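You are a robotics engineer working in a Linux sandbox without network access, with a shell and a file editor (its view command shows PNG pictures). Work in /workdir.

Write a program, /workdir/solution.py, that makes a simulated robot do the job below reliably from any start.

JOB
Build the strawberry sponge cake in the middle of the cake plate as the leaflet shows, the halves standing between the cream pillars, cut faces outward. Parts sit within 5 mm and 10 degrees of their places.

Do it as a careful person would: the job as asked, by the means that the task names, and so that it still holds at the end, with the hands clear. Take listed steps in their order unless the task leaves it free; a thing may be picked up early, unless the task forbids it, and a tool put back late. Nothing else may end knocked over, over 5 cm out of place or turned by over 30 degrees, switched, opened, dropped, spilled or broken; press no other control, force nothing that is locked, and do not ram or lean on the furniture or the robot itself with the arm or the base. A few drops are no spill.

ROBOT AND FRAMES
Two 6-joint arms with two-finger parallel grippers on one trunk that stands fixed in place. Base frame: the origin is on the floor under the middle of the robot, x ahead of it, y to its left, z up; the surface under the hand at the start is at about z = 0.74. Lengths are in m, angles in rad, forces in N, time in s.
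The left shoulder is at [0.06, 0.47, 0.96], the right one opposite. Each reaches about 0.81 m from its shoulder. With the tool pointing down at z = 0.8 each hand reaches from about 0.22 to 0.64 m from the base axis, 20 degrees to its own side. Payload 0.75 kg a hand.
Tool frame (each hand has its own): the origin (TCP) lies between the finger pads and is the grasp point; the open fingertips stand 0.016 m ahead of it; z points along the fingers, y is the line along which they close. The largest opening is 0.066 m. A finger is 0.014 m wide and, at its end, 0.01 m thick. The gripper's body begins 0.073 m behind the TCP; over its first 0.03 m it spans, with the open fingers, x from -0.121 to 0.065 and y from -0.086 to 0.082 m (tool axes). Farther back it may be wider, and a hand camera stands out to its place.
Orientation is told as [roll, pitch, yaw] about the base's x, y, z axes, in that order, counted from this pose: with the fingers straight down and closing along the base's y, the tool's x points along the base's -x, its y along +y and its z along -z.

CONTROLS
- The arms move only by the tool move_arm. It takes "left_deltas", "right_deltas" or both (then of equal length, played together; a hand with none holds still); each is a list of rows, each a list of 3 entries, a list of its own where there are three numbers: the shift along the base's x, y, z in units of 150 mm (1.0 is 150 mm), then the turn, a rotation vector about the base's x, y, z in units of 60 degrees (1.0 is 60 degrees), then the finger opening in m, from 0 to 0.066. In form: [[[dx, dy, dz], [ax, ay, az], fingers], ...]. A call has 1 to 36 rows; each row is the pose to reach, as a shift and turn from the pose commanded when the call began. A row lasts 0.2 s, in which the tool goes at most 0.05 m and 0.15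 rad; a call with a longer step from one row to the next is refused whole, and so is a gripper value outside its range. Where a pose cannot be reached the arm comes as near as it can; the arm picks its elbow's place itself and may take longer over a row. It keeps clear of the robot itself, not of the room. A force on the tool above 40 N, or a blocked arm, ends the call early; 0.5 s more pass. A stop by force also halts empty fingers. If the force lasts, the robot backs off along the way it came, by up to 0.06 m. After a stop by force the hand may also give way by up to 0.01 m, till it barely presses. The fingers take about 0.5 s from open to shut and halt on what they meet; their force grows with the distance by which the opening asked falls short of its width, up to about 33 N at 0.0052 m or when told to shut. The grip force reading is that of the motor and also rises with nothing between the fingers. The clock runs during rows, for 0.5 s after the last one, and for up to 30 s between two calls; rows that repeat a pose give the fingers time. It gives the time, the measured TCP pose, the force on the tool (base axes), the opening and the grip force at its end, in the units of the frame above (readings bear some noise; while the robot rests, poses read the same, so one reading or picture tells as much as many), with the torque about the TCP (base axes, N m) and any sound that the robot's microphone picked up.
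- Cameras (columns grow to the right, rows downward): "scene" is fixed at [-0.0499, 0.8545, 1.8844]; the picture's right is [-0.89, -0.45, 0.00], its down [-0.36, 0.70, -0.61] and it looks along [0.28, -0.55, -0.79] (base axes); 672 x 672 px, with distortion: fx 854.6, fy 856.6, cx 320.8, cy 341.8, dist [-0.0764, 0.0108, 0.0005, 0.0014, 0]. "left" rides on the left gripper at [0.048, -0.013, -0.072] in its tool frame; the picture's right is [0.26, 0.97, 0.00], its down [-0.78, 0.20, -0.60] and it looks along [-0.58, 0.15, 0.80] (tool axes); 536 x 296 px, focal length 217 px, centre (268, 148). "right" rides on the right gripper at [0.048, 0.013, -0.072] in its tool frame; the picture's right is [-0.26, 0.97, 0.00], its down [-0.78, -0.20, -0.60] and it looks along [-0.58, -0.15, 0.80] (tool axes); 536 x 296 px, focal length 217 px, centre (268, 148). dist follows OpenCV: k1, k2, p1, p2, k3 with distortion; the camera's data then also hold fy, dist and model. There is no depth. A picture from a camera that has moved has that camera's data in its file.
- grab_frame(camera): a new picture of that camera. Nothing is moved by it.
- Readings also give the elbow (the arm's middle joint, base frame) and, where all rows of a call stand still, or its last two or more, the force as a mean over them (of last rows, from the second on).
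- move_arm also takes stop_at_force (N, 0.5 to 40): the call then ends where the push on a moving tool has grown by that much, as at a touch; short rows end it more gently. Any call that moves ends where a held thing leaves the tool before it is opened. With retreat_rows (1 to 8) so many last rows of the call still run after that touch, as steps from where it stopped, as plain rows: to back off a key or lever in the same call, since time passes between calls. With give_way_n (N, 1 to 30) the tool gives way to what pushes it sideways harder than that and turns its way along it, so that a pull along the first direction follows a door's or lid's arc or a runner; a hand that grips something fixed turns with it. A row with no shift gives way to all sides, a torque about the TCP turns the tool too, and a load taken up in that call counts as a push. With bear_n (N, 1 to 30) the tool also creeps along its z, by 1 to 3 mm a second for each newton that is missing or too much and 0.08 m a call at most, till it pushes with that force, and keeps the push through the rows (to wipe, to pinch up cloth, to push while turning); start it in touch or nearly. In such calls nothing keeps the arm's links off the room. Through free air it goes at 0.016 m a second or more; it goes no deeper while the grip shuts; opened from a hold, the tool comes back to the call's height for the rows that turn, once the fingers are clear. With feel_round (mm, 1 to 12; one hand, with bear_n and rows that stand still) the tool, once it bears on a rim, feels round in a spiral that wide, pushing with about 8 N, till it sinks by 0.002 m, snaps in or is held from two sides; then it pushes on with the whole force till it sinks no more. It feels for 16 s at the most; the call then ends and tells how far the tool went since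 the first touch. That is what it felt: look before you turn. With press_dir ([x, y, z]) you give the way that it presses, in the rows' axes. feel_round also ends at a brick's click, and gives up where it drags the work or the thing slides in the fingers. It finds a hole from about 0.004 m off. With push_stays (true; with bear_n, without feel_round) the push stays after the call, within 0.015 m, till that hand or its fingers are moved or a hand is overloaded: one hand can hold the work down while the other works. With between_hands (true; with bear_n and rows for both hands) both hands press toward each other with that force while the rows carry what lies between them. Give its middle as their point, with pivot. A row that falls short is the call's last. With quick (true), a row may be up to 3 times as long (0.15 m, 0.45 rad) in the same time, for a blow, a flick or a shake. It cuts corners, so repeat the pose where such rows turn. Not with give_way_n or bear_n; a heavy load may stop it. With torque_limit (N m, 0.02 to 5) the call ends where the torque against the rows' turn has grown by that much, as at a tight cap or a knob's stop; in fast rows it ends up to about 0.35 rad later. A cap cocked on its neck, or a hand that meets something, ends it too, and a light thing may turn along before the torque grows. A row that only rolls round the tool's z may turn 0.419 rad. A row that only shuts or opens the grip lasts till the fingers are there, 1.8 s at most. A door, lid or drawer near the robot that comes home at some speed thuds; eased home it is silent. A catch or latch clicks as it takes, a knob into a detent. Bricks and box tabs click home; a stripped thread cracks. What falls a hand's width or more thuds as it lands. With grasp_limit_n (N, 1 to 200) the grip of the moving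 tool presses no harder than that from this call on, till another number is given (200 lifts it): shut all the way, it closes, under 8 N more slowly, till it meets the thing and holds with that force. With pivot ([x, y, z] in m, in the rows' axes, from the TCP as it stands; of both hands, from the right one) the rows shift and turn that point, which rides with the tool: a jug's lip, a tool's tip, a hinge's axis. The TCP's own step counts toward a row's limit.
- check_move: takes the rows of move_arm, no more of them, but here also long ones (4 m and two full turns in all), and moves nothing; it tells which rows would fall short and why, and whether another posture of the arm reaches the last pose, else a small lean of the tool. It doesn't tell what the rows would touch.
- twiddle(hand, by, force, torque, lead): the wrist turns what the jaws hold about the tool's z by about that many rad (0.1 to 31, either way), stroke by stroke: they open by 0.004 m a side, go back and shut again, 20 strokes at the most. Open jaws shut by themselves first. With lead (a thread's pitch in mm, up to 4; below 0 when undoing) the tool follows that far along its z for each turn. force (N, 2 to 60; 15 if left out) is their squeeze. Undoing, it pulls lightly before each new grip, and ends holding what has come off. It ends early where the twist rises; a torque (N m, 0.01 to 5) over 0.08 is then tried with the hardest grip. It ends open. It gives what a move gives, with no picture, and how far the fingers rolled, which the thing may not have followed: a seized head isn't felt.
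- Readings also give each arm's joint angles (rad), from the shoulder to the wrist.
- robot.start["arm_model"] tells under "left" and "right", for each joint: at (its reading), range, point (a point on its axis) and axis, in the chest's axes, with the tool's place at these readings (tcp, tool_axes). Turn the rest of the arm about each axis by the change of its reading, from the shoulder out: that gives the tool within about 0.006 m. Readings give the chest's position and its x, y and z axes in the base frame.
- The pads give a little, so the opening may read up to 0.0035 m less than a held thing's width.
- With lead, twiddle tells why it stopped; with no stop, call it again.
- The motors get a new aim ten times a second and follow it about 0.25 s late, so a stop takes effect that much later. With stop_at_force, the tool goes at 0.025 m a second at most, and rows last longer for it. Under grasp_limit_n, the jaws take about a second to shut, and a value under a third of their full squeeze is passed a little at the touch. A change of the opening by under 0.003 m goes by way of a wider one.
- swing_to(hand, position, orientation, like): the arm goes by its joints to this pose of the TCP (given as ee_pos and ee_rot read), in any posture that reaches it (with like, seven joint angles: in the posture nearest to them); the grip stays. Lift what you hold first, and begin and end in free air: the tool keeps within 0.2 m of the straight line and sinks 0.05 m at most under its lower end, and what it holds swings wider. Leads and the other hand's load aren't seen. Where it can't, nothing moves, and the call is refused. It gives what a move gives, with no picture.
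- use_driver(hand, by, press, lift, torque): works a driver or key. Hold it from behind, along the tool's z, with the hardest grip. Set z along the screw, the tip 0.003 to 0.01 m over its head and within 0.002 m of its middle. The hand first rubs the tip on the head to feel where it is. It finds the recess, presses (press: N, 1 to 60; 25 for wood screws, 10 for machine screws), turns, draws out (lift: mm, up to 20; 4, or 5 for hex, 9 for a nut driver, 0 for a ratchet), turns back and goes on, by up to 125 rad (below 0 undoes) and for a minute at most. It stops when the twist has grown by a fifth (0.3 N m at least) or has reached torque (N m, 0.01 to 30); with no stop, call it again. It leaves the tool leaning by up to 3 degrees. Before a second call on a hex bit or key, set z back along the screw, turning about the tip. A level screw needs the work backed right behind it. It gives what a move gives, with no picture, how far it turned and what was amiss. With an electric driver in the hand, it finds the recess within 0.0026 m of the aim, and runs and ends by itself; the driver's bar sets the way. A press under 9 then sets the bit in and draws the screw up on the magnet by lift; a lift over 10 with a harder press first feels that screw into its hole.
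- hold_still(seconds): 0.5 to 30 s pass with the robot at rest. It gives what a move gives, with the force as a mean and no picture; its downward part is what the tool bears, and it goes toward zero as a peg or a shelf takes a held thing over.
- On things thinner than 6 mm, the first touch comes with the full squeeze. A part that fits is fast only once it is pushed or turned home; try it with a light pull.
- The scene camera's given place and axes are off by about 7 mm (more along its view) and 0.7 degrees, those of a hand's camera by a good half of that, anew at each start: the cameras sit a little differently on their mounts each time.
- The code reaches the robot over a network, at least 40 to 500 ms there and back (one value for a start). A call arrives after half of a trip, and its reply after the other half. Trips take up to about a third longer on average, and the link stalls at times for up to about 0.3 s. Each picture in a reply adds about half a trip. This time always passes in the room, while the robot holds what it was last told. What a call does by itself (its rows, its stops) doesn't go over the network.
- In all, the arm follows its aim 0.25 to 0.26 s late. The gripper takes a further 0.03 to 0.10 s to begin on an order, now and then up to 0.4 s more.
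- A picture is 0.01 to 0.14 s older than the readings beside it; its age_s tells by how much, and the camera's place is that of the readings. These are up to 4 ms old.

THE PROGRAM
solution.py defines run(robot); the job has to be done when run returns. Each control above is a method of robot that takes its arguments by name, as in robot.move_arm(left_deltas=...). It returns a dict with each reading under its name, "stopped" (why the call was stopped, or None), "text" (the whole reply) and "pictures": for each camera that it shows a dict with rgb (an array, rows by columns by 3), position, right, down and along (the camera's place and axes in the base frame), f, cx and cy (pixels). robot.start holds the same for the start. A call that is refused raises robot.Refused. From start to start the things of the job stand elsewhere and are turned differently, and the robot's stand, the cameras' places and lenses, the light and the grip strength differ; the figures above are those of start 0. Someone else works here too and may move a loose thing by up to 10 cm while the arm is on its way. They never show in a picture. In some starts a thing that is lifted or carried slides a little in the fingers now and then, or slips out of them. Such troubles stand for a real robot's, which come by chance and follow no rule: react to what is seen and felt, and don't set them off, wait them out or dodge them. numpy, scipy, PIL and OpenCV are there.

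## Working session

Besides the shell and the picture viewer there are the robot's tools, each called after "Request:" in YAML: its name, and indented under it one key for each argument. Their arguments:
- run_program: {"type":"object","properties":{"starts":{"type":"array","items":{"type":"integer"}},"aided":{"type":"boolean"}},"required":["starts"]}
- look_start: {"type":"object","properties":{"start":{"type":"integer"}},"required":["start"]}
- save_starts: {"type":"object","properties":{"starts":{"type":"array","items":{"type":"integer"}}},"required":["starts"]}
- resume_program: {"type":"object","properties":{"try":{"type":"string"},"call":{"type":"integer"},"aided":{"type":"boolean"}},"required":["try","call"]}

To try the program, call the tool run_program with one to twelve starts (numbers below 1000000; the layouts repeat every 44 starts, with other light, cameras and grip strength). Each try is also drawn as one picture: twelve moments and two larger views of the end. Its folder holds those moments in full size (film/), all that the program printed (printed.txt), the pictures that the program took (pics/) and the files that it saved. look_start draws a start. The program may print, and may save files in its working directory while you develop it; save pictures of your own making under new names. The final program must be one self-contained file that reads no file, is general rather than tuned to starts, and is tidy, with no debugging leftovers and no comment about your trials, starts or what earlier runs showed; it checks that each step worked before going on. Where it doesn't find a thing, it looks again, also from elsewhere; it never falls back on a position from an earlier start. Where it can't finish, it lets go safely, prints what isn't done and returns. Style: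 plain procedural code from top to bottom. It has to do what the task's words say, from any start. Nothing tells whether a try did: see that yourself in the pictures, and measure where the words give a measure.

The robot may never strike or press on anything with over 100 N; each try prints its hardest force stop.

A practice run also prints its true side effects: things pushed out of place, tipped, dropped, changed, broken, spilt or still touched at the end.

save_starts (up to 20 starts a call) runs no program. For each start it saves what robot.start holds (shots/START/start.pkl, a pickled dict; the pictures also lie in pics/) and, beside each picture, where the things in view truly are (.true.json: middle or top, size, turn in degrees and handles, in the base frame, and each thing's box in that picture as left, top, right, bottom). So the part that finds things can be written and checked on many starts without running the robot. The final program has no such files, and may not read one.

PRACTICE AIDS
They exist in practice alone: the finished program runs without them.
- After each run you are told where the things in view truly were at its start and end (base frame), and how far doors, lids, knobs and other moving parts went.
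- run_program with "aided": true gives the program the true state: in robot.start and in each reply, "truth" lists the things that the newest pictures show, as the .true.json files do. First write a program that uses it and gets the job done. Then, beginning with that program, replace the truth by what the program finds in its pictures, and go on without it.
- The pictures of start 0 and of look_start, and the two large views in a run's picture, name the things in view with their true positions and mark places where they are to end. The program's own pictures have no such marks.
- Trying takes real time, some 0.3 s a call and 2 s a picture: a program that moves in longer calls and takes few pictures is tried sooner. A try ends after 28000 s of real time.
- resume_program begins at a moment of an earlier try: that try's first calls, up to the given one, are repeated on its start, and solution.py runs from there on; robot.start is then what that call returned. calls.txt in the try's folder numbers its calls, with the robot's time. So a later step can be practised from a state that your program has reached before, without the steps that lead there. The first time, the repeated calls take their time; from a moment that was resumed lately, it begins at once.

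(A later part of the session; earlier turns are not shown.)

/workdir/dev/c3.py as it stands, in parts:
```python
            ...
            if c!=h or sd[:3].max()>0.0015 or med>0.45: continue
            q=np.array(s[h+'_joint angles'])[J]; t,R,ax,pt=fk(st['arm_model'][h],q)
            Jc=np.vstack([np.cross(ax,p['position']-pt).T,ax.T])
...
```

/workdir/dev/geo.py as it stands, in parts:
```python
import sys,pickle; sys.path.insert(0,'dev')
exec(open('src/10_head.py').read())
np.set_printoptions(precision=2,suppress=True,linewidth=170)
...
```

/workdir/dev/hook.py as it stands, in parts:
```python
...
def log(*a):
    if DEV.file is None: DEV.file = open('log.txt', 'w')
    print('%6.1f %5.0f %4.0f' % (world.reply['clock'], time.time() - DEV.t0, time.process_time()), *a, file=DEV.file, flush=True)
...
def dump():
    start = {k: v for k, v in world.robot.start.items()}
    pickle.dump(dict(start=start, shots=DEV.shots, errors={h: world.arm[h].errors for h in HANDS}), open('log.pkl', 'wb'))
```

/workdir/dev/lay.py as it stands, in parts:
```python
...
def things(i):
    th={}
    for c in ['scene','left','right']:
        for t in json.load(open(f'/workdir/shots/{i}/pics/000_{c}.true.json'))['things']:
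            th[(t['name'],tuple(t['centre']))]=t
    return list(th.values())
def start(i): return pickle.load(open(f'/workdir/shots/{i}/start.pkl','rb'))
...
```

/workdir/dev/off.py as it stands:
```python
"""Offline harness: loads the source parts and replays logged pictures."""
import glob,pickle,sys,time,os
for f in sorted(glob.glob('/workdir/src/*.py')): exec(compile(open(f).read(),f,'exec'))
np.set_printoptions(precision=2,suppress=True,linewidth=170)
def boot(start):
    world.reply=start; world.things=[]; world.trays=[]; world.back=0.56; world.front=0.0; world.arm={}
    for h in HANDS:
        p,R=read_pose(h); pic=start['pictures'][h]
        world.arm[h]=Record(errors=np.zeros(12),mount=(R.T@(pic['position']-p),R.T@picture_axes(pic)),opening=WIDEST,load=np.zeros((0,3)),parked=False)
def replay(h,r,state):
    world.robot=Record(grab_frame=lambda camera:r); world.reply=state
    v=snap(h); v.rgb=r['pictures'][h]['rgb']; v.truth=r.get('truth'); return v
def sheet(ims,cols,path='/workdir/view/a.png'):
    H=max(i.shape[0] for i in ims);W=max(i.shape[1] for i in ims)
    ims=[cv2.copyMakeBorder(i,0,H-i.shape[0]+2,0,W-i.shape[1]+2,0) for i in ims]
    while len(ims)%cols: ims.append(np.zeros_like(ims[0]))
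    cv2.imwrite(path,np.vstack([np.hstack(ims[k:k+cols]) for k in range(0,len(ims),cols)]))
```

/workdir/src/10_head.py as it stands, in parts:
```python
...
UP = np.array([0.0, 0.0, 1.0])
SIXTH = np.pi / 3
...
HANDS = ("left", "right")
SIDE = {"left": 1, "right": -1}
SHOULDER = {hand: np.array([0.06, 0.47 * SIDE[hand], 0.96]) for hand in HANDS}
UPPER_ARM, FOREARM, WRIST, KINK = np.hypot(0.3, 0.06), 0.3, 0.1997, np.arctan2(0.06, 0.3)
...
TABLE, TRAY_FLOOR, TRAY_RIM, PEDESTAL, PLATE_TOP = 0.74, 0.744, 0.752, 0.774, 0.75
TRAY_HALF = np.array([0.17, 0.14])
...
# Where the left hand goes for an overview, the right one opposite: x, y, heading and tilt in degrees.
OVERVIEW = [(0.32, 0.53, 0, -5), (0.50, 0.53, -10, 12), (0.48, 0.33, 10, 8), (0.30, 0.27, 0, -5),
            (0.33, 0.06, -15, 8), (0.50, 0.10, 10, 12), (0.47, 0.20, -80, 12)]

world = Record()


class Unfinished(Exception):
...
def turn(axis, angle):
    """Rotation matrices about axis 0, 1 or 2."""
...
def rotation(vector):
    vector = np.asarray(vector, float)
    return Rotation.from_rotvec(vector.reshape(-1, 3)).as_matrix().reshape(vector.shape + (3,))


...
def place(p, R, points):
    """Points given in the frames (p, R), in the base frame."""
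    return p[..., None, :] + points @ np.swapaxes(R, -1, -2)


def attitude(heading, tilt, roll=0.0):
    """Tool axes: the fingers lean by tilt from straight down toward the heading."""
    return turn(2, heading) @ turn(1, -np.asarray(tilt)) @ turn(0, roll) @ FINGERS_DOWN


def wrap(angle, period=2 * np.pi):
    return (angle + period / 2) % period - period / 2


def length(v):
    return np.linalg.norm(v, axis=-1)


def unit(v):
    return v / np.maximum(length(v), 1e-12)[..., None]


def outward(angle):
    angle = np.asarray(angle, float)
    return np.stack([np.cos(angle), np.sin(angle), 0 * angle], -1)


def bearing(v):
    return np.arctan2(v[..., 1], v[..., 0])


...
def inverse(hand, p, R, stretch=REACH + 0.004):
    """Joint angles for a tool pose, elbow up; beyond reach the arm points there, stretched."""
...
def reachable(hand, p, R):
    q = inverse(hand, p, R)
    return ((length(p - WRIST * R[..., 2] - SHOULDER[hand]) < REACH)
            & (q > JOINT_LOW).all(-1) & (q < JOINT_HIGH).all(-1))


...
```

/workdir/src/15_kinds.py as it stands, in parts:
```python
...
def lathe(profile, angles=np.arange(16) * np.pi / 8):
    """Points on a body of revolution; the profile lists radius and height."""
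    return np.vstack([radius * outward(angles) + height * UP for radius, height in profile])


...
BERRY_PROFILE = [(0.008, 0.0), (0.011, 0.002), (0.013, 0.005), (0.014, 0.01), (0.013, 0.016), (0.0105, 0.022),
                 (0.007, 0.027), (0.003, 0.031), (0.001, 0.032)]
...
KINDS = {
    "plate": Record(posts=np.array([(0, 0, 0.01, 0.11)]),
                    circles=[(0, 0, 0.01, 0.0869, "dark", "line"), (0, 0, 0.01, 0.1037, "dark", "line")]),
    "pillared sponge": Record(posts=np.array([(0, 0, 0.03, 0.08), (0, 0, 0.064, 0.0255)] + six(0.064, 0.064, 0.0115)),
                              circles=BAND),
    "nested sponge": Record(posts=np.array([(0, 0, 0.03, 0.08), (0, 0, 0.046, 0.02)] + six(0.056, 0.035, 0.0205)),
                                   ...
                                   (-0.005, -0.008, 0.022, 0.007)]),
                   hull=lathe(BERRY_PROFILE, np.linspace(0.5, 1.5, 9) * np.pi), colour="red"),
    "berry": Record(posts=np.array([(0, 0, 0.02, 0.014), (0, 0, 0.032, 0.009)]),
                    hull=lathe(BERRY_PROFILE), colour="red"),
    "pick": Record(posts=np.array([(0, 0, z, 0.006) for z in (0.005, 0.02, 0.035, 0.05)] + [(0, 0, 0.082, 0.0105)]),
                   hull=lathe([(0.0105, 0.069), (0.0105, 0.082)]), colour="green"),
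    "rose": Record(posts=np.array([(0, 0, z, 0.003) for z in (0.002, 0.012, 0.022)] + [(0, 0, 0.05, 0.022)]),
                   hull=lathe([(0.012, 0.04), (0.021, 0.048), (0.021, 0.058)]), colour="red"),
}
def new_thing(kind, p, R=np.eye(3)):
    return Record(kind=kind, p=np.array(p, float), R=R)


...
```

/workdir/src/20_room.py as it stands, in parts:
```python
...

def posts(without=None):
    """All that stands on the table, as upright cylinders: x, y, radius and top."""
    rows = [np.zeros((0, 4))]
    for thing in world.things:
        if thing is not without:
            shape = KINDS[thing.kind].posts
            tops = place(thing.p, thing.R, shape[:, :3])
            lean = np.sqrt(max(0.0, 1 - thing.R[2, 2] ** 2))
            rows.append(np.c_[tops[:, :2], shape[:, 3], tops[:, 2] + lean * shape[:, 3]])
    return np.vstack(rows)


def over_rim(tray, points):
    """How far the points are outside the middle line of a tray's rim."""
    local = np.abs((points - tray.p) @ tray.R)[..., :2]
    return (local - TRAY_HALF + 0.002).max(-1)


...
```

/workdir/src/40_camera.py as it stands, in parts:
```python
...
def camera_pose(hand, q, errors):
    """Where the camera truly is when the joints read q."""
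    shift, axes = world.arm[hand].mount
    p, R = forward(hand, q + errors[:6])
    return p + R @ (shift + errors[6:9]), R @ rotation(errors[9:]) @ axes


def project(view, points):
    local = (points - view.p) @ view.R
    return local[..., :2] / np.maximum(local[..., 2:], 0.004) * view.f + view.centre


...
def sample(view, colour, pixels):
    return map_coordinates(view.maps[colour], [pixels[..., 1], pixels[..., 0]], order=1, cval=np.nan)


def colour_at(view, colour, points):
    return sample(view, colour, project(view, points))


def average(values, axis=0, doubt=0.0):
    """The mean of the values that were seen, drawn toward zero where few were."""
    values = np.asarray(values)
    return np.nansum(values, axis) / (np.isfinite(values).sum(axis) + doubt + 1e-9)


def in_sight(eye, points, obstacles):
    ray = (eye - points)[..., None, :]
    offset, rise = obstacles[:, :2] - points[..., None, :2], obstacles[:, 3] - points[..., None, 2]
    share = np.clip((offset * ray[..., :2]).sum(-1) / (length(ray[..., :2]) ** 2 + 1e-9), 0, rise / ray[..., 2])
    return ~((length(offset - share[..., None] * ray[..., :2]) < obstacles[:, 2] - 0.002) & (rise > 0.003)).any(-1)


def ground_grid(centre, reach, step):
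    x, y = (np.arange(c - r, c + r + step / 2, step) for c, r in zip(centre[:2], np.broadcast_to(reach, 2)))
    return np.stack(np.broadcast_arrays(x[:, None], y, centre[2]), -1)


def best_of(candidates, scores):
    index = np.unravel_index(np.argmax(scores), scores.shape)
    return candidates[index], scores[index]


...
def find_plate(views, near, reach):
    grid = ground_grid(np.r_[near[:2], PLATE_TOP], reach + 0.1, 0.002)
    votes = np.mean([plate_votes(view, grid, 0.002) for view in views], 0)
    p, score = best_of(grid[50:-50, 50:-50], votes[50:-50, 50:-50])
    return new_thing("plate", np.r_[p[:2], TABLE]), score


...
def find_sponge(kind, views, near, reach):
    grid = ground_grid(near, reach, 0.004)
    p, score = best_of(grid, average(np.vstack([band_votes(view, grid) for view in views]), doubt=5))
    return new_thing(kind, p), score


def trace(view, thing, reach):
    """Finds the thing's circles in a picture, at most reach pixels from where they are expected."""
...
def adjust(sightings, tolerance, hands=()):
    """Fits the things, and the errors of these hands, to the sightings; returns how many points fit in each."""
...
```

```bash
cd /workdir && cut -c1-200 runs/012_start15/log.txt; grep -h -E "descent|STOP|Error" runs/012_*/log.txt | cut -c18-200 | sed 's/array//g' | head -30; du -sh runs; df -h . | tail -1
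cat >> dev/off.py <<'E'
NAMES={'cake plate':'plate','pillared sponge':'pillared sponge','nested sponge':'nested sponge','strawberry half':'half','hulled strawberry':'berry','flower pick':'pick','sugar rose':'rose'}
def load(run):
    D=pickle.load(open(f'/workdir/runs/{run}/log.pkl','rb')); boot(D['start']); return D
def shot(s):
    pic=dict(s['pic']); pic['rgb']=cv2.imdecode(pic['rgb'],1)
    v=replay(s['hand'],dict(pictures={s['hand']:pic},truth=s['truth']),s['state']); v.tag=s['tag']; v.call=s['call']; return v
def truth(D):
    T={}
    for t in (D['start'].get('truth') or [])+[t for s in D['shots'] for t in s['truth'] or []]: T[t['name'],tuple(np.round(t['centre'],2))]=t
    return list(T.values())
def bgr(v): return np.ascontiguousarray(v.rgb[:,:,::-1])
def top(v,x0=.15,x1=.85,y0=-.7,y1=.7,z=.74,res=.003):
    X=np.stack(np.broadcast_arrays(np.arange(x1,x0,-res)[:,None],np.arange(y1,y0,-res),z),-1); u=project(v,X).astype(np.float32)
    im=cv2.remap(bgr(v),u[...,0],u[...,1],cv2.INTER_LINEAR); im[~np.isfinite(sample(v,'red',u))]=0; return im
E
cat > /tmp/t2.py <<'E'
exec(open('/workdir/dev/off.py').read())
D=load('012_start28'); V=[shot(s) for s in D['shots'] if s['tag']=='over']
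sheet([top(v) for v in V],4)
E
python3 /tmp/t2.py
```

```text
  23.4    36    1 right done
  45.7    72    2 left done
  45.7    72    2 [('plate', array([626.,  67., 740.])), ('pillared sponge', array([671., 364., 774.])), ('nested sponge', array([ 675., -254.,  774.])), ('half', array([460., 516., 740.])), ('half', 
  64.2    99    2 round
  71.4   110    2 pillared sponge
  77.2   119    2 half
  83.1   126    2 descent [ 3.  -3.8  3.3] [array([ 0.7,  0.5, -0. ]), array([-1.7,  1.3, -0.1]), array([ 0.6, -0.4, -0.8])] [-0.  -0.   0.3] [-1.   0.4 -5.5]
  87.8   134    3 half
  94.0   141    3 descent [-0.5 -0.3  0.9] [array([-0.5,  1.2, -1. ]), array([-0.8, -1.3,  0.1]), array([ 0.8,  0.5, -1.2])] [-0.5 -0.1 -0.1] [-1.6  1.2 -7.1]
  98.8   149    3 half
 104.9   156    3 descent [ 0.1 -0.1  0.2] [array([-0.6, -0.4, -1. ]), array([-1.7,  0.2, -0.2]), array([ 0.1, -0.4, -0. ])] [ 0.   0.1 -0.1] [-3.  -0.3 -7.4]
 109.5   165    3 pick
 126.2   189    3 round
 133.0   199    4 nested sponge
 138.6   207    4 berry
 144.8   214    4 descent [ 1.2 -1.3  0.7] [array([ 1. , -0.1, -1. ]), array([-0.6,  0.4, -0.7]), array([ 0.1,  0.6, -0. ])] [-0.1 -0.1 -0.1] [ 1.2  0.5 -8.4]
 descent [-0.8 -0.5  2.3] [([-0. ,  0.1, -0.2]), ([-0.2, -0.1, -0.4]), ([1.1, 0.4, 0.2])] [ 0.1 -0.   0.1] [ 0.7  0.3 -5.9]
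 descent [ 3.9 -1.2  1.8] [([-0.6,  0.3,  0.6]), ([-0.3,  0.3,  0.6]), ([-0.1,  0.4, -0.2])] [-0.   0.4 -0.2] [ 0.9  0.6 -4.9]
 descent [-0.3  1.  -2.4] [([0.6, 1.1, 2.1]), ([-0.2, -0.4,  0. ]), ([ 0.4, -0.8, -1.2])] [-0.1  0.1 -0.1] [-0.4 -0.9 -7.7]
 descent [ 0.  -0.6 -0.1] [([-0.7,  0. ,  1.4]), ([ 0.5, -0.6, -0. ]), ([0.9, 0.5, 0.2])] [-0.3  0.2 -0. ] [ 0.   1.3 -5.6]
 descent [1.  0.6 2.2] [([ 0. , -0.4,  0.8]), ([-0. ,  1.2,  0.7]), ([ 1. ,  0.3, -0.8])] [ 0.2 -0.2  0.1] [ 1.   2.6 -5.9]
 descent [ 1.2 -0.1 -1.6] [([-0.8,  1.4,  0.7]), ([ 1.3, -0.4, -0.3]), ([1. , 0.5, 0.7])] [ 0.5 -0.2  0.2] [ 2.4  2.9 -6.5]
 descent [ 1.6 -1.5  0.5] [([-0.2,  2. , -1.2]), ([0.8, 0.1, 1.8]), ([ 0.3,  0.1, -1.5])] [-0.1  0.2  0. ] [ 1.9  1.9 -6.2]
 descent [ 2.3 -1.2 -0.6] [([-0.5,  0.3, -1.2]), ([ 0.5, -0.8,  0.7]), ([-0.2,  1. ,  0.6])] [0.3 0.2 0.2] [ 1.3  0.1 -6.6]
 descent [0.4 0.2 0.1] [([ 0.5, -0.5, -0.6]), ([-0.4, -0.2,  0.4]), ([-0.4, -0.4, -0.5])] [ 0.1 -0.2 -0.4] [ 0.4 -0.9 -7.2]
 descent [-2.1 -0.9  0.8] [([ 0.2, -1.8,  0.9]), ([1. , 0.8, 0.2]), ([0.7, 1.1, 1.5])] [ 0.1 -0.4  0.1] [ 2.1  0.6 -4.1]
 descent [ 3.  -3.8  3.3] [([ 0.7,  0.5, -0. ]), ([-1.7,  1.3, -0.1]), ([ 0.6, -0.4, -0.8])] [-0.  -0.   0.3] [-1.   0.4 -5.5]
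 descent [-0.5 -0.3  0.9] [([-0.5,  1.2, -1. ]), ([-0.8, -1.3,  0.1]), ([ 0.8,  0.5, -1.2])] [-0.5 -0.1 -0.1] [-1.6  1.2 -7.1]
 descent [ 0.1 -0.1  0.2] [([-0.6, -0.4, -1. ]), ([-1.7,  0.2, -0.2]), ([ 0.1, -0.4, -0. ])] [ 0.   0.1 -0.1] [-3.  -0.3 -7.4]
 descent [ 1.2 -1.3  0.7] [([ 1. , -0.1, -1. ]), ([-0.6,  0.4, -0.7]), ([ 0.1,  0.6, -0. ])] [-0.1 -0.1 -0.1] [ 1.2  0.5 -8.4]
 descent [ 2.9 -2.   1.3] [([-1. ,  1. , -0.6]), ([-0.9,  1.2, -0.5]), ([ 0.1, -2.2,  0.7])] [-0.3 -0.3 -0.1] [-0.5 -0.6 -7.3]
 descent [-1.2  1.8  0.8] [([ 0.7,  1.6, -1.5]), ([ 0. , -0.2, -0.7]), ([ 0.1, -0.5,  0.6])] [-0.3  0.1 -0.2] [ 0.2  1.  -8.9]
 descent [-0.2  0.6  0.4] [([-1.2,  0.7,  0.5]), ([ 1.9, -0.8,  0.5]), ([ 0.7, -1.1,  0.7])] [-0.1 -0.3  0.2] [ 0.9 -0.5 -7.1]
 descent [ 0.5 -0.7  1.3] [([-1.5, -0.6, -0.1]), ([ 0.7, -0.6, -0.3]), ([ 0.3, -0.3, -0.3])] [-0.1  0.1  0. ] [-0.1 -2.2 -6.4]
 descent [ 1.4 -0.4 -1.2] [([0.9, 0.7, 2.1]), ([-0.9,  0.7, -1.2]), ([-1.1, -0.7,  1.1])] [ 0.4 -0.4 -0.1] [-1.4  0.6 -6.6]
 descent [-1.3  0.2 -3.3] [([-0.2, -0.1,  0.5]), ([ 0.6, -1.2,  0.7]), ([0.7, 0.6, 0.3])] [ 0.1 -0.1 -0.1] [-1.1 -0.6 -7.2]
 descent [ 0.7 -0.1 -1.5] [([0.4, 0.5, 0.6]), ([0.3, 0.3, 0.2]), ([ 0.7, -0.2,  0.5])] [-0.   0.2  0.1] [ 0.   0.8 -7.2]
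 descent [ 0.5 -0.1 -1. ] [([ 1.8, -0.2,  1.1]), ([-1.1,  0.3,  0.6]), ([ 1.2,  0. , -0.4])] [-0.   0.1  0.3] [ 1.1 -0.2 -6.4]
 descent [ 3.  -0.1 -0.7] [([-0.1, -0.7,  0.1]), ([-0.3, -0.3,  0.8]), ([-0.7, -0.5, -0.9])] [ 0.2 -0.  -0.1] [-1.4 -1.  -6.7]
 descent [ 0.2 -0.1 -0.2] [([1. , 1.9, 1.5]), ([ 0.1, -1.1, -1. ]), ([-0.5,  0.4,  0.8])] [-0.4  0.1  0.2] [-0.9  1.6 -6.7]
 descent [-0.8  0.3  0.2] [([-0.8, -0.7, -0.3]), ([-0.6,  0.1, -0.1]), ([ 2. ,  0.7, -0.2])] [-0.1  0.1  0.1] [-0.6  1.5 -7.4]
 descent [1.  0.3 0.8] [([ 0.3,  1.6, -1.4]), ([ 0.2, -2.1, -0.4]), ([-0.6, -0.3,  1.1])] [-0.1 -0.2 -0.2] [ 1.   0.4 -7.4]
 descent [ 0.5 -0.1  0.4] [([-0.3,  1. , -0.7]), ([-0.8,  0.1, -0. ]), ([0.2, 0.1, 0.7])] [-0.1 -0.3 -0.1] [-1.1  1.5 -6. ]
 descent [ 0.8 -0.6  0.2] [([-1.2, -1. , -1.5]), ([ 0.9, -1.2,  2.1]), ([ 1.3,  0.7, -0.6])] [-0.1 -0.1 -0.2] [ 0.9 -0.2 -6.4]
 descent [-0.3  0.1 -0.4] [([-1. ,  0.7, -2.8]), ([ 0.7, -0.4,  1.5]), ([ 0.6, -0.5,  0.3])] [ 0.  -0.3 -0.2] [ 1.1  0.2 -7.6]
 descent [ 2.2 -1.5  1. ] [([-0.4, -0.5, -1.6]), ([-1.1,  0.8,  0.8]), ([0.3, 0. , 0.2])] [0.1 0.1 0.3] [ 0.3 -0.5 -7.8]
683M	runs
/dev/vda        252G  2.2G   79G   3% /
```

View /workdir/view/a.png

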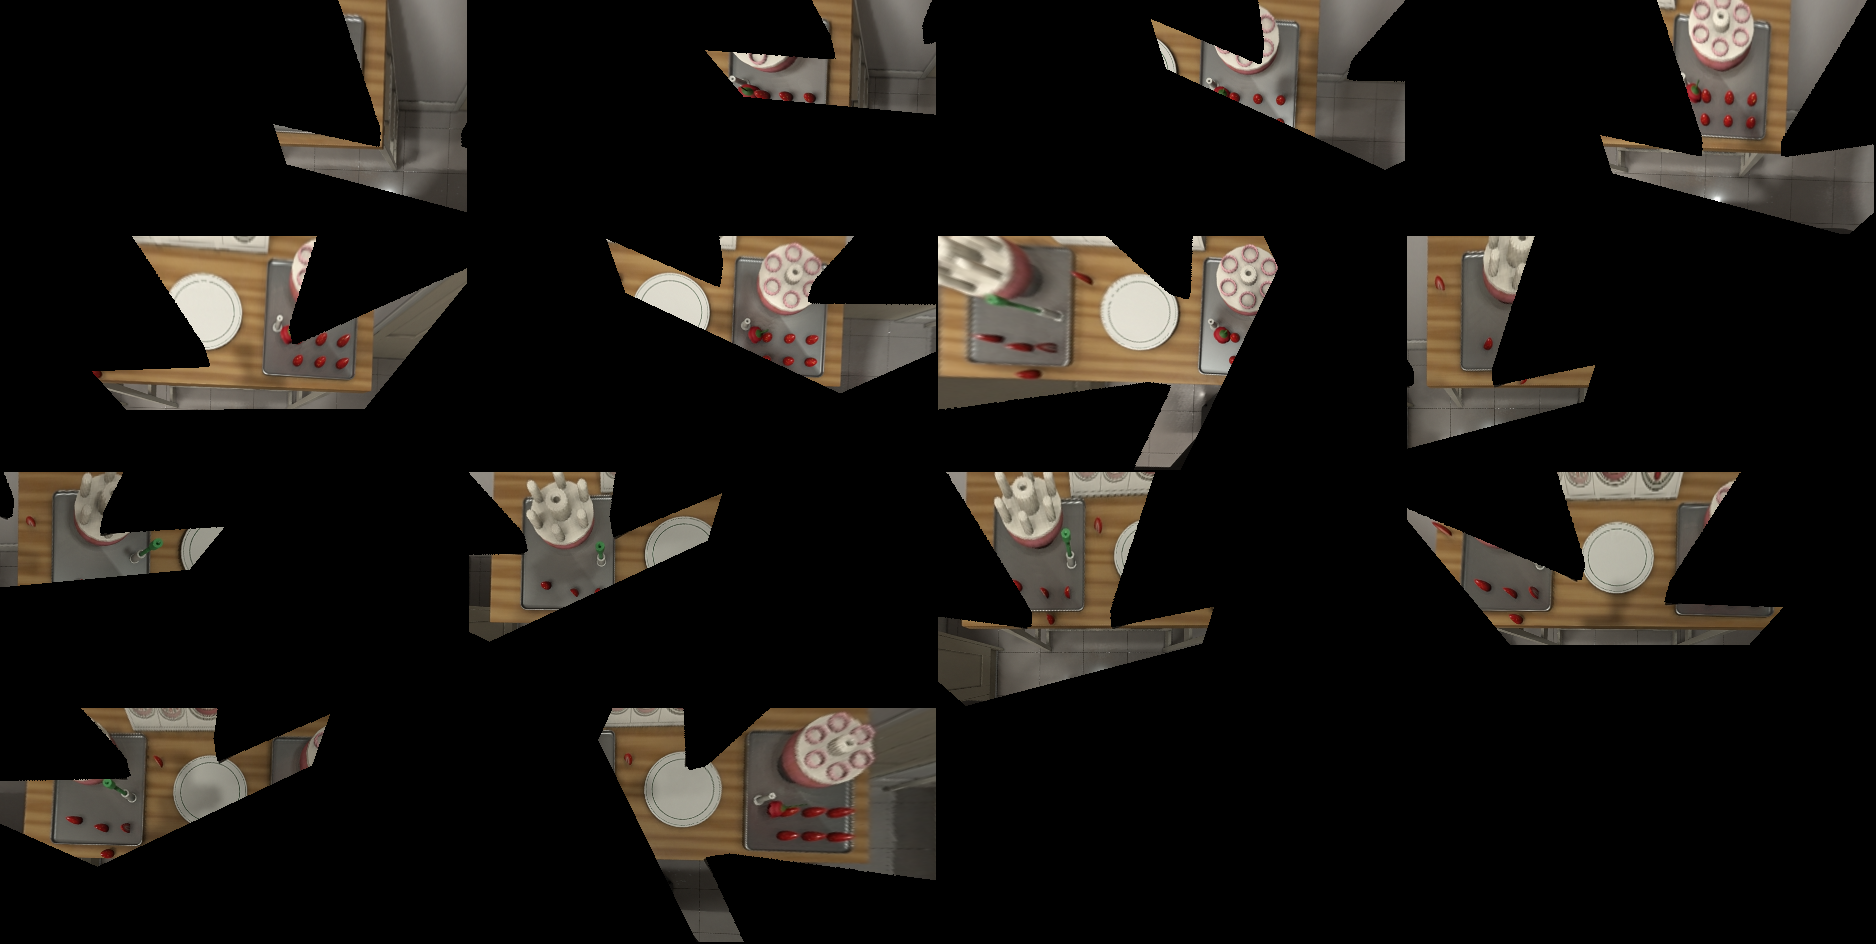

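```bash
cd /workdir && cat > /tmp/t3.py <<'E'
exec(open('/workdir/dev/off.py').read())
D=load('012_start28'); v=[shot(s) for s in D['shots'] if s['tag']=='over' and s['hand']=='left'][0]
G=ground_grid(np.array([.5,.27,.755]),(.27,.39),.03).reshape(-1,3)
C=[];Q=[];DIR=[]
for x in (.25,.32,.39,.46,.52):
 for y in np.arange(0,.66,.08):
  for z in (1.02,1.1):
   for hd in range(-120,121,20):
    for tl in (0,10,20,30,40):
     p=np.array([x,y,z]);R=attitude(np.radians(hd),np.radians(tl))
     if not reachable('left',p,R) or length(p-SHOULDER['left'])<0.27: continue
     q=inverse('left',p,R)
     if abs(q[5])>1.7 or q[2]>2.3: continue
     v.p,v.R=camera_pose('left',q,np.zeros(12)); d=length(G-v.p); el=(v.p[2]-.755)/d
     C.append((x,round(y,2),z,hd,tl)); DIR.append(unit(G-v.p)); Q.append(np.isfinite(colour_at(v,'red',G))*np.clip((0.62-d)/0.2,0,1)*np.clip((el-.45)/.2,0,1))
Q=np.array(Q); DIR=np.array(DIR); print(Q.shape)
def val(S,more):
    n=Q[S].sum(0)+Q[more]; m=(Q[S][...,None]*DIR[S]).sum(0)+Q[more][...,None]*DIR[more]
    spread=np.sqrt(np.maximum(n**2-(m**2).sum(-1),0))
    return (-np.exp(-n/1.2)-0.7*np.exp(-spread/0.7)).mean(-1)
A=np.arange(len(Q)); N=7
S=[]
for k in range(N): S.append(int(val(S,A).argmax()))
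for it in range(3):
    for k in range(N): S[k]=int(val(S[:k]+S[k+1:],A).argmax())
print(sorted(C[k] for k in S)); n=(Q[S]>0.3).sum(0).reshape(19,-1)
print('\n'.join(''.join(map(str,r[::-1])) for r in n[::-1]))
E
python3 /tmp/t3.py
```

```text
(2968, 513)
[(0.25, np.float64(0.0), 1.02, -20, 0), (0.25, np.float64(0.24), 1.02, -20, 0), (0.39, np.float64(0.56), 1.02, -80, 0), (0.46, np.float64(0.08), 1.02, 20, 20), (0.46, np.float64(0.16), 1.02, -120, 10), (0.52, np.float64(0.32), 1.02, 60, 20), (0.52, np.float64(0.48), 1.02, -80, 0)]
122322122111012211110112221
113333122111222221111222222
113333222113222222112222222
122333222232222222122222222
122333222223322222122222211
222233222234443333233333221
222233223454444333444332221
222223224434444333444322211
222223344434444433443332211
022223344434444433433322221
012333344435554432333322222
013333454344444422333222222
113333355444443333232222222
122333355554433333322222222
022333335555333343322222222
022233332333233343222222221
012233331233322233332333322
001223332223322233332223333
000112211122211223332223333
```

```bash
cd /workdir && python3 - <<'E'
s=open('src/10_head.py').read()
a=s.index('OVERVIEW = ['); b=s.index('world = Record()')
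s=s[:a]+'''OVERVIEW = [(0.52, 0.32, 60, 20), (0.33, 0.36, 40, 10), (0.46, 0.08, 20, 20), (0.25, 0.0, -20, 0),
            (0.25, 0.24, -20, 0), (0.39, 0.56, -80, 0), (0.52, 0.48, -80, 0), (0.46, 0.16, -100, 10)]

'''+s[b:]
s=s.replace("world = Record()\n","world = Record()\ndice = np.random.default_rng(0)\n")
open('src/10_head.py','w').write(s)
s=open('src/15_kinds.py').read()
s=s.replace('''hull=lathe(BERRY_PROFILE, np.linspace(0.5, 1.5, 9) * np.pi), colour="red"),''','''bodies=[("red", lathe(BERRY_PROFILE, np.linspace(0.5, 1.5, 9) * np.pi))]),''')
s=s.replace('''hull=lathe(BERRY_PROFILE), colour="red"),''','''bodies=[("red", lathe(BERRY_PROFILE))]),''')
s=s.replace('''hull=lathe([(0.0105, 0.069), (0.0105, 0.082)]), colour="green"),''','''bodies=[("green", lathe([(0.0105, 0.069), (0.0105, 0.082)])),
                           ("green", lathe([(0.004, 0.0), (0.00525, 0.008), (0.00525, 0.069)]))]),''')
s=s.replace('''hull=lathe([(0.012, 0.04), (0.021, 0.048), (0.021, 0.058)]), colour="red"),''','''bodies=[("red", lathe([(0.012, 0.04), (0.021, 0.048), (0.021, 0.058)])),
                           ("green", lathe([(0.0005, 0.0), (0.00225, 0.005), (0.00225, 0.035)]))]),''')
open('src/15_kinds.py','w').write(s)
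E
cat > src/50_parts.py <<'E'


# ---------------------------------------------------------------- small parts, trays and leaflet

def search(score, p, R, spread, rounds=10):
    """Breeds the poses (p, R) toward the best score(p, R, coarseness); returns the best one and its score."""
    for k in range(rounds):
        coarseness = 0.72 ** k
        best = np.repeat(np.argsort(-score(p, R, coarseness))[:max(4, 20 - 3 * k)], max(6, 2 * k))
        moves = dice.normal(size=(len(best), 6)) * spread * coarseness
        moves[np.r_[True, np.diff(best) != 0]] = 0
        p, R = p[best] + moves[:, :3], rotation(moves[:, 3:]) @ R[best]
    scores = score(p, R, 0.0)
    return p[scores.argmax()], R[scores.argmax()], scores.max()


def outline(view, points, count=32):
    """Evenly spaced pixels on the outline of each convex body, and the outward normals there."""
    pixels = project(view, points)
    compass = outward(np.arange(24) * np.pi / 12)[:, :2]
    corners = np.take_along_axis(pixels, (compass @ np.swapaxes(pixels, 1, 2)).argmax(-1)[..., None], 1)
    sides = np.roll(corners, -1, 1) - corners
    ends = np.cumsum(length(sides), 1)
    marks = ends[:, -1:] * (np.arange(count) + 0.5) / count
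    rows, side = np.arange(len(points))[:, None], (ends[:, None] < marks[..., None]).sum(-1)
    along = unit(sides[rows, side])
    return corners[rows, side] + sides[rows, side] - along * (ends[rows, side] - marks)[..., None], along[..., ::-1] * (1, -1)


def contrast(view, colour, points, coarseness):
    """How much more of the colour lies inside each body's outline than outside it, point by point."""
    pixels, normals = outline(view, points)
    width = 1.2 + 0.004 * coarseness * view.f / length(points[0, 0] - view.p)
    inside, outside = (np.clip(sample(view, colour, pixels + k * width * normals), 0, 0.8) for k in (-1, 1))
    return np.tanh(2 * (inside - outside))


def floor_under(p):
    """The height of what lies under these points."""
    floor = np.full(p.shape[:-1], TABLE)
    for tray in world.trays:
        floor = np.where(over_rim(tray, p) < 0, TRAY_FLOOR, floor)
    for thing in world.things:
        if thing.kind == "plate" or "sponge" in thing.kind:
            _, _, top, radius = KINDS[thing.kind].posts[0]
            floor = np.where(length((p - thing.p)[..., :2]) < radius, np.maximum(floor, thing.p[2] + top), floor)
    return floor


def fit_part(kind, views, near, doubt, way):
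    """The pose of a part with its middle near a point; way is "standing", "lying" or "stuck" upright in a hole."""
    bodies = [(colour, hull - middle(kind)) for colour, hull in KINDS[kind].bodies]
    whole = np.vstack([hull for _, hull in bodies])

    def rest(p, R):
        if way == "stuck":
            return p
        return np.concatenate([p[..., :2], (floor_under(p) - (R[..., 2, :] @ whole.T).min(-1))[..., None]], -1)

    def score(p, R, coarseness):
        p = rest(p, R)
        return np.mean([np.nan_to_num(contrast(view, colour, place(p, R, hull), coarseness)).mean(-1)
                        for view in views for colour, hull in bodies], 0)

    count = 600 if way == "lying" else 200
    free = np.array([1, 1, way == "stuck", way == "lying", way == "lying", 1])
    R = Rotation.random(count, dice).as_matrix() if way == "lying" else turn(2, dice.uniform(-np.pi, np.pi, count))
    p = near + dice.normal(size=(count, 3)) * free[:3] * doubt
    p, R, best = search(score, p, R, free * ([0.003] * 3 + [0.3] * 3), 12 if way == "lying" else 10)
    thing = new_thing(kind, rest(p, R) - R @ middle(kind), R)
    thing.score = best
    return thing


def colour_spots(views, colour, centre, reach, height):
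    """Points at a height over the ground where all pictures agree on a strong colour, the largest spots first."""
    grid = ground_grid(centre, reach, 0.003)
    grid[..., 2] = floor_under(grid) + height
    sponges = np.vstack([posts()[:0]] + [posts_of(thing) for thing in world.things if "sponge" in thing.kind])
    votes = []
    for view in views:
        strength = np.clip((colour_at(view, colour, grid) - 0.25) / 0.3, 0, 1)
        strength[length(grid - view.p) > 0.6] = np.nan
        seen = np.isfinite(strength)
        strength[seen] = np.where(in_sight(view.p, grid[seen], sponges[::8]), strength[seen], np.nan)
        votes.append(strength)
    agreed = (average(votes, doubt=0.45) > 0.72) & (grid[..., 0] < world.back) & (grid[..., 0] > world.front)
    size = cv2.GaussianBlur(agreed.astype(np.float32), (0, 0), 2)
    spots = []
    while size.max() > 0.2:
        spots.append(best_of(grid, size)[0])
        size[length((grid - spots[-1])[..., :2]) < 0.024] = 0
    return spots


def border_score(views, points, normals, coarseness):
    """How well wood shows outside a border and none inside it."""
    shift = (0.002 + 0.008 * coarseness) * normals
    return np.mean([np.clip(np.nan_to_num(colour_at(view, "wood", points + shift) - colour_at(view, "wood", points - shift)),
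                            -0.3, 0.3).mean(-1) for view in views], 0)


def find_tray(views, near):
    along = np.linspace(-0.85, 0.85, 14)[:, None]
    normals = np.repeat(outward(np.arange(4) * np.pi / 2), len(along), 0)
    rim = (normals + np.tile(along, (4, 1)) * np.cross(UP, normals)) * np.r_[TRAY_HALF, 0]
    spread = np.array([0.008, 0.008, 0, 0, 0, 0.03])
    moves = dice.normal(size=(300, 6)) * spread * 3
    p, R, score = search(lambda p, R, coarseness: border_score(views, place(p, R, rim), place(0 * p, R, normals), coarseness),
                         np.r_[near[:2], TRAY_RIM - 0.002] + moves[:, :3], rotation(moves[:, 3:]), spread)
    return Record(p=p, R=R, score=score)


def find_wood_end(views, start, direction):
    """The x at which the table's wood ends, going from start ahead (1) or back (-1)."""
    grid = ground_grid(np.r_[start[:2] + (0.2 * direction, 0), TABLE], (0.2, 0.12), 0.004)
    wood = np.median(average([colour_at(view, "wood", grid) for view in views]), 1)[::direction]
    steps = gaussian_filter1d(wood, 1.5, order=1)
    return grid[::direction, 0, 0][np.argmax(steps < 0.5 * steps.min()) + 1]
E
python3 - <<'E'
s=open('/workdir/src/20_room.py').read()
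a=s.index('def posts(without'); b=s.index('def over_rim')
s=s[:a]+'''def posts_of(thing):
    """Upright cylinders that cover a thing: x, y, radius and top."""
    shape = KINDS[thing.kind].posts
    tops = place(thing.p, thing.R, shape[:, :3])
    return np.c_[tops[:, :2], shape[:, 3], tops[:, 2] + length(thing.R[:2, 2]) * shape[:, 3]]


def posts(without=None):
    return np.vstack([np.zeros((0, 4))] + [posts_of(thing) for thing in world.things if thing is not without])


'''+s[b:]
open('/workdir/src/20_room.py','w').write(s)
s=open('/workdir/src/15_kinds.py').read()
s+='''

def middle(kind):
    """The middle of a small part's main body, in its own frame."""
    hull = KINDS[kind].bodies[0][1]
    return (hull.min(0) + hull.max(0)) / 2
'''
open('/workdir/src/15_kinds.py','w').write(s)
E
cat > /tmp/t4.py <<'E'
exec(open('/workdir/dev/off.py').read())
def calib(V):
    S=[]
    plates={h:find_plate([v for v in V if v.hand==h],np.array([.5,0,0]),0.22) for h in HANDS}
    for v in V:
        pl,sc=find_plate([v],plates[v.hand][0].p,0.03)
        if sc>0.003: S.append(trace(v,pl,6))
    plate=new_thing('plate',np.median([x.thing.p for x in S],0))
    for x in S: x.thing=plate
    adjust(S,20,HANDS); adjust(S,2,HANDS)
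    adjust([trace(v,plate,4) for v in V],1,HANDS)
    world.things=[plate]
    for k,y in (('pillared sponge',.32),('nested sponge',-.32)):
        sp,sc=find_sponge(k,[v for v in V if SIDE[v.hand]*y>0],np.array([.58,y,PEDESTAL]),0.16); world.things.append(sp); sp.score=sc
    N=sp; yaws=np.radians(np.arange(0,60,2)); ring=np.vstack([c[3]*outward(np.arange(12)*np.pi/6)+c[:3] for c in KINDS[N.kind].circles[2:]])
    sc=average(np.hstack([np.clip(colour_at(v,'red',place(N.p+0*outward(yaws),turn(2,yaws),ring)),0,.4) for v in V]),1); N.R=turn(2,yaws[sc.argmax()])
    for reach in (5,3,2): c=adjust([trace(v,t,reach) for v in V for t in world.things],reach/4,HANDS)
    return c,plates
if __name__=='__main__':
  out={}
  for s in (0,3,7,8,12,14,15,17,18,25,28,29):
    D=load(f'012_start{s}'); A=[shot(x) for x in D['shots']]; V=[v for v in A if v.tag in('over','round','pillared sponge','nested sponge')]; T=truth(D); t0=time.time()
    c,pl=calib(V)
    o=''
    for t in world.things:
        g=[x for x in T if NAMES.get(x['name'])==t.kind][0]; o+=f" {t.kind[:3]} {(t.p[:2]-g['centre'][:2])*1e3}"
    print(s,o,'yaw',round(np.degrees(wrap(bearing(t.R[:,0])-np.radians(g['yaw']+30),SIXTH)),1),c.sum(),[round(pl[h][1]*1e3,1) for h in HANDS],[round(t.score,3) for t in world.things[1:]],round(time.time()-t0))
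    print('    ',*[str(np.r_[np.degrees(e[:6]),e[6:9]*1e3].round(1)) for e in (world.arm[h].errors for h in HANDS)])
    out[s]=({h:world.arm[h].errors for h in HANDS},[(t.kind,t.p,t.R) for t in world.things])
  pickle.dump(out,open('dev/cal12.pkl','wb'))
E
python3 /tmp/t4.py
```

```text
0  pla [ 1.75 -0.14] pil [-0.86  1.66] nes [4.43 1.88] yaw 0.6 2018 [np.float32(1.2), np.float32(1.0)] [np.float64(0.105), np.float64(0.092)] 7
     [ 1.5 -0.1  0.3 -3.6  0.  -0.2 -1.3  2.7  0.5] [ 1.7  0.4  0.1 -3.6 -2.9 -0.2  5.2 -0.2 -4.2]
3  pla [-0.52  5.16] pil [-2.9  5.5] nes [2.46 5.98] yaw 0.5 1860 [np.float32(0.8), np.float32(0.8)] [np.float64(0.06), np.float64(0.082)] 6
     [-1.8  0.4 -0.1  6.4  0.1 -1.2 -1.7  0.4  0.6] [ 0.2 -0.2 -0.1  1.2 -1.1 -3.8 -0.8 -1.1 -5.9]
7  pla [-8.04  0.67] pil [-8.66  0.49] nes [-5.88  2.27] yaw 0.3 1933 [np.float32(1.5), np.float32(1.6)] [np.float64(0.089), np.float64(0.08)] 6
     [-1.3  0.4 -0.1  3.7  1.7 -1.6  4.3  2.6  2.2] [ 1.4  0.5 -0.3 -3.1  1.3 -1.4 -3.1  2.2  2.1]
8  pla [-1.62  1.7 ] pil [-3.81  1.95] nes [-0.69  1.61] yaw -0.3 1889 [np.float32(1.1), np.float32(1.6)] [np.float64(0.096), np.float64(0.087)] 6
     [ 0.4 -0.2  0.1 -0.1  1.9  0.6  0.4  2.2 -4.1] [-0.   0.1 -0.3  0.5  0.7 -1.6 -1.1 -2.9  4.1]
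12  pla [ 4.03 -0.73] pil [2.71 0.27] nes [4.63 0.1 ] yaw 0.2 1893 [np.float32(1.5), np.float32(2.1)] [np.float64(0.11), np.float64(0.093)] 5
     [ 0.3  0.1 -0.3 -0.9 -0.7  4.1  2.1  3.2 -2.5] [ 0.2  0.2 -0.5 -0.5 -0.4  1.8 -6.   2.2  9.4]
14  pla [ 0.19 -0.31] pil [-0.42  0.2 ] nes [-0.06  0.09] yaw -0.0 1791 [np.float32(1.5), np.float32(2.3)] [np.float64(0.09), np.float64(0.09)] 6
     [-0.7  0.1 -0.   2.1  0.   4.8  2.8  1.2 -3.3] [ 0.2 -0.1 -0.  -0.4  0.4  0.1 -2.1 -2.2 -1.3]
15  pla [-4.74 -2.28] pil [-3.27 -2.75] nes [-5.4  -2.87] yaw -0.6 1786 [np.float32(2.2), np.float32(1.3)] [np.float64(0.113), np.float64(0.094)] 6
     [-0.6  0.3 -0.3  1.1  1.   0.7  5.8  1.7 -5.2] [-0.1  0.2 -0.3 -0.7  2.4 -1.8 -4.7 -3.7  0.3]
17  pla [-1.2  -1.76] pil [-3.25 -1.71] nes [-1.47 -2.61] yaw -0.0 1952 [np.float32(1.1), np.float32(1.4)] [np.float64(0.086), np.float64(0.108)] 5
     [ 2.6  0.  -0.4 -6.9  2.1 -0.7  2.9 -1.1  3.2] [ 1.   0.2 -0.2 -3.4  0.8 -1.3  1.7  0.5 -4.5]
18  pla [0.69 3.3 ] pil [-1.8   2.61] nes [3.32 3.94] yaw 0.3 1996 [np.float32(1.6), np.float32(0.7)] [np.float64(0.085), np.float64(0.092)] 6
     [ 0.5  0.1  0.   0.4  1.3 -2.7 -2.1  2.7  0.9] [-1.1  0.3 -0.2  4.  -1.1  4.4  1.7  0.1  4.5]
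25  pla [3.42 0.2 ] pil [3.89 0.03] nes [ 2.86 -0.32] yaw -0.3 1823 [np.float32(2.9), np.float32(1.3)] [np.float64(0.113), np.float64(0.101)] 6
     [ 0.2 -0.  -0.2 -0.7 -0.4  0.7  3.5 -0.3 -6.4] [-1.5 -0.3 -0.   3.7  0.3 -0.8 -2.9  3.9 -2. ]
28  pla [-2.31 -2.25] pil [-0.86 -2.75] nes [-4.05 -3.23] yaw -0.3 1795 [np.float32(1.4), np.float32(2.4)] [np.float64(0.11), np.float64(0.108)] 6
     [-1.1  0.1 -0.   2.2  0.2 -1.5 -1.  -0.3 -0.5] [-0.3  0.1  0.1 -0.2  1.2 -1.7  2.9  1.3 -3.5]
29  pla [-4.12 -4.58] pil [-1.48 -5.57] nes [-4.81 -4.63] yaw -0.8 1859 [np.float32(0.8), np.float32(0.9)] [np.float64(0.099), np.float64(0.095)] 6
     [ 0.  -0.   0.  -1.2  0.3 -0.  -3.8  0.8  5.2] [ 0.9  0.4 -0.  -3.4  1.1  0.  -0.4  0.9  6.8]
```

```bash
cd /workdir && cat > /tmp/t5.py <<'E'
exec(open('/tmp/t4.py').read().split("if __name__")[0])
C=pickle.load(open('dev/cal12.pkl','rb')); out={}
for s in C:
    D=load(f'012_start{s}')
    for h in HANDS: world.arm[h].errors=C[s][0][h]
    world.things=[new_thing(*t) for t in C[s][1]]; T=truth(D)
    A=[shot(x) for x in D['shots']]
    S=[trace(v,t,3) for v in A for t in world.things]; S=[x for x in S if len(x.scales)>5]
    tr=[]
    for t in world.things:
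        g=[x for x in T if NAMES.get(x['name'])==t.kind][0]; tr.append((np.r_[g['centre'][:2],t.p[2]],t.R))
    for v in A: del v.maps,v.rgb
    out[s]=dict(S=[(x.view.hand,x.view.q,world.things.index(x.thing) if 0 else [id(t) for t in world.things].index(id(x.thing)),x.rays,x.circles,x.scales) for x in S],tr=tr,mount={h:world.arm[h].mount for h in HANDS},e=C[s][0],chest=D['start']['chest position'] if 'chest position' in D['start'] else None)
pickle.dump(out,open('dev/sight12.pkl','wb'))
print([k for k in D['start']]); print(D['start']['arm_model']['left'])
E
python3 /tmp/t5.py | cut -c1-1500
cat > /tmp/t6.py <<'E'
exec(open('/workdir/dev/off.py').read())
O=pickle.load(open('dev/sight12.pkl','rb'))
names=['j']*6+['m']*3+['r']*3+['b']*3+['bt']*2+['L']*3+['g']*4+['ecc']*6+['t']*3
sig=np.array([.05]*6+[.004]*3+[.007]*3+[.01]*3+[.01]*2+[.003]*3+[.02]*4+[.02]*6+[.05]*3)
def cam(h,q,e,mount):
    up,fo=np.sin(q[:,1]+KINK),np.sin(q[:,1]+q[:,2])
    q=q+e[:6]+e[24:30]*(q-[0,.3,1.4,0,1.3,0]); q[:,1]+=e[20]*(up+fo); q[:,2]+=e[21]*fo; q[:,3]+=e[22]*fo*np.sin(q[:,3])*np.sin(q[:,4]); q[:,4]+=e[23]*np.sin(q[:,1]+q[:,2]+q[:,4])
    waist=rotation(np.r_[e[15:17],0])@turn(2,q[:,0]); upper=waist@turn(1,q[:,1]+KINK); fore=waist@turn(1,q[:,1]+q[:,2])
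    R=fore@turn(2,q[:,3])@turn(1,q[:,4])@turn(2,q[:,5])
    p=SHOULDER[h]+e[12:15]+(UPPER_ARM+e[17])*upper[...,2]+(FOREARM+e[18])*fore[...,2]+(WRIST+e[19])*R[...,2]
    R=R@rotation(e[30:33])
    return p+R@(mount[0]+e[6:9]),R@rotation(e[9:12])@mount[1]
def fit(s,h,use):
    o=O[s]; S=[x for x in o['S'] if x[0]==h]; q=np.array([x[1] for x in S]); idx=np.hstack([np.full(len(x[5]),i) for i,x in enumerate(S)]); ti=np.array([x[2] for x in S])
    rays=np.vstack([x[3] for x in S]); ci=np.vstack([x[4] for x in S]); sc=np.hstack([x[5] for x in S]); m=np.isin(names,use)
    tp=np.array([t[0] for t in o['tr']]); tR=np.array([t[1] for t in o['tr']])
    def res(x):
        e=np.zeros(len(sig)); e[m]=x[7:]; p,R=cam(h,q,e,o['mount'][h]); P=tp+np.c_[x[:6].reshape(3,2),np.zeros(3)]; RR=turn(2,x[6])@tR
        eye=np.einsum('ni,nij->nj',p-P[ti],RR[ti])[idx]; M=(np.swapaxes(RR[ti],1,2)@R)[idx]; d=np.einsum('nij,nj->ni',M,rays)
        X=eye+d*((ci[:,2]-eye[:,2])/d[:,2])[:,None]
        return np.r_[(length(X[:,:2]-ci[:,:2])-ci[:,3])*sc,x[:6]/0.0004*1.5,x[6]/.02,x[7:]/sig[m]*1.5]
    x=np.r_[np.zeros(7),np.r_[o['e'][h],np.zeros(len(sig)-12)][m]]
    r=least_squares(res,x,loss='soft_l1',f_scale=0.6,x_scale='jac',max_nfev=30); e=np.zeros(len(sig)); e[m]=r.x[7:]
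    return r.cost,e,np.median(abs(r.fun))
if __name__=='__main__':
  M=[['j','m','r'],['j','m','r','b'],['j','m','r','bt'],['j','m','r','L'],['j','m','r','g'],['j','m','r','ecc'],['j','m','r','t'],['j','m','r','b','bt','L','g','ecc']]
  for s in (7,0,3,17,29,12):
    for h in HANDS:
        F=[fit(s,h,u) for u in M]; e=F[1][1]
        print(s,h[0],[round(f[0]) for f in F],round(F[1][2],2),np.degrees(e[:6]).round(1),(e[6:9]*1e3).round(1),(e[12:15]*1e3).round(1))
E
python3 /tmp/t6.py
```

```text
['stopped', 'text', 'clock', 'left_ee_pos', 'left_ee_rot', 'left_contact_force', 'left_ft_torque', 'left_gripper_width', 'left_grip_force', 'left_joint angles', 'left_elbow', 'right_ee_pos', 'right_ee_rot', 'right_contact_force', 'right_ft_torque', 'right_gripper_width', 'right_grip_force', 'right_joint angles', 'right_elbow', 'chest position', 'chest axes', 'truth', 'pictures', 'arm_model']
{'at': [0.9341, 0.41958, 0.0, 1.10322, 0.00122, 1.6352, 0.92921], 'range': [[-3.05433, 3.05433], [-1.81514, 1.22173], [0.0, 0.0], [0.03491, 3.10669], [-3.05433, 3.05433], [-1.8326, 2.19911], [-3.05433, 3.05433]], 'point': [[0.06, 0.47, -0.048], [0.06, 0.47, 0.0], [0.06, 0.47, 0.0], [0.165, 0.328, 0.2497], [0.2838, 0.1674, 0.2593], [0.3432, 0.0871, 0.2641], [0.342, 0.0884, 0.1594]], 'axis': [[0.0, 0.0, -1.0], [0.8041, 0.5945, 0.0], [0.0, 0.0, 0.0], [0.8041, 0.5945, 0.0], [-0.5939, 0.8031, -0.0479], [0.8041, 0.5945, -0.0012], [0.0107, -0.0124, 0.9999]], 'slides': [False, False, False, False, False, False, False], 'tcp': [0.3411, 0.0895, 0.0644], 'tool_axes': [[-0.9999, 0.0042, 0.01], [0.0043, 0.9999, 0.0124], [-0.0099, 0.0124, -0.9999]]}
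7 l [127, 66, 117, 111, 113, 95, 127, 53] 0.21 [-1.3  0.4 -0.2  3.7  1.9 -1.7] [4.2 2.6 0.6] [ 8.  -1.5 -1.8]
7 r [134, 107, 82, 133, 128, 107, 134, 58] 0.3 [ 0.9  0.6 -0.3 -3.1  1.3 -1.4] [-3.6  2.1  2.3] [4.3 2.6 1.6]
0 l [60, 52, 55, 55, 52, 52, 60, 45] 0.18 [ 1.1 -0.   0.3 -3.6 -0.1 -0.3] [-1.6  2.6  0.5] [1.2 2.  1.6]
0 r [130, 110, 102, 129, 118, 116, 129, 65] 0.26 [ 1.   0.5  0.1 -3.6 -3.  -0.3] [ 5.9  0.1 -3.3] [-6.9  3.7  2.2]
3 l [119, 77, 89, 107, 97, 73, 118, 46] 0.26 [-2.   0.5 -0.1  6.5  0.2 -1.2] [-1.6  0.8 -1. ] [ 2.9 -4.7 -1. ]
3 r [82, 55, 71, 81, 78, 73, 82, 48] 0.17 [-0.3 -0.2 -0.1  1.2 -1.  -4. ] [-0.9 -1.  -6.7] [-3.7 -1.7 -1.5]
17 l [98, 92, 88, 93, 89, 89, 97, 78] 0.24 [ 2.4  0.1 -0.3 -6.9  2.  -0.7] [ 3.1 -1.4  3.9] [3.2 3.6 1.7]
17 r [90, 78, 76, 78, 81, 76, 89, 59] 0.24 [ 1.1  0.2 -0.3 -3.4  0.9 -1.3] [ 1.9  0.7 -5.5] [ 1.7  1.6 -1.4]
29 l [76, 74, 74, 76, 75, 73, 76, 70] 0.22 [ 0.4 -0.1  0.  -1.2  0.5 -0. ] [-3.6  0.8  4.6] [ 0.5  1.  -1.6]
29 r [136, 106, 92, 133, 121, 110, 135, 59] 0.26 [ 1.   0.3 -0.  -3.4  1.   0. ] [-0.2  0.9  7.3] [4.7 3.5 0.4]
12 l [100, 80, 95, 94, 93, 90, 99, 68] 0.18 [ 0.2  0.2 -0.2 -0.9 -0.9  4.3] [ 1.   2.9 -3.4] [-3.5  1.   0.8]
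12 r [142, 111, 92, 119, 119, 117, 142, 75] 0.27 [ 0.2 -0.2 -0.6 -0.5 -0.1  1.9] [-6.2  1.9  8.6] [-4.4  0.5 -5.8]
```

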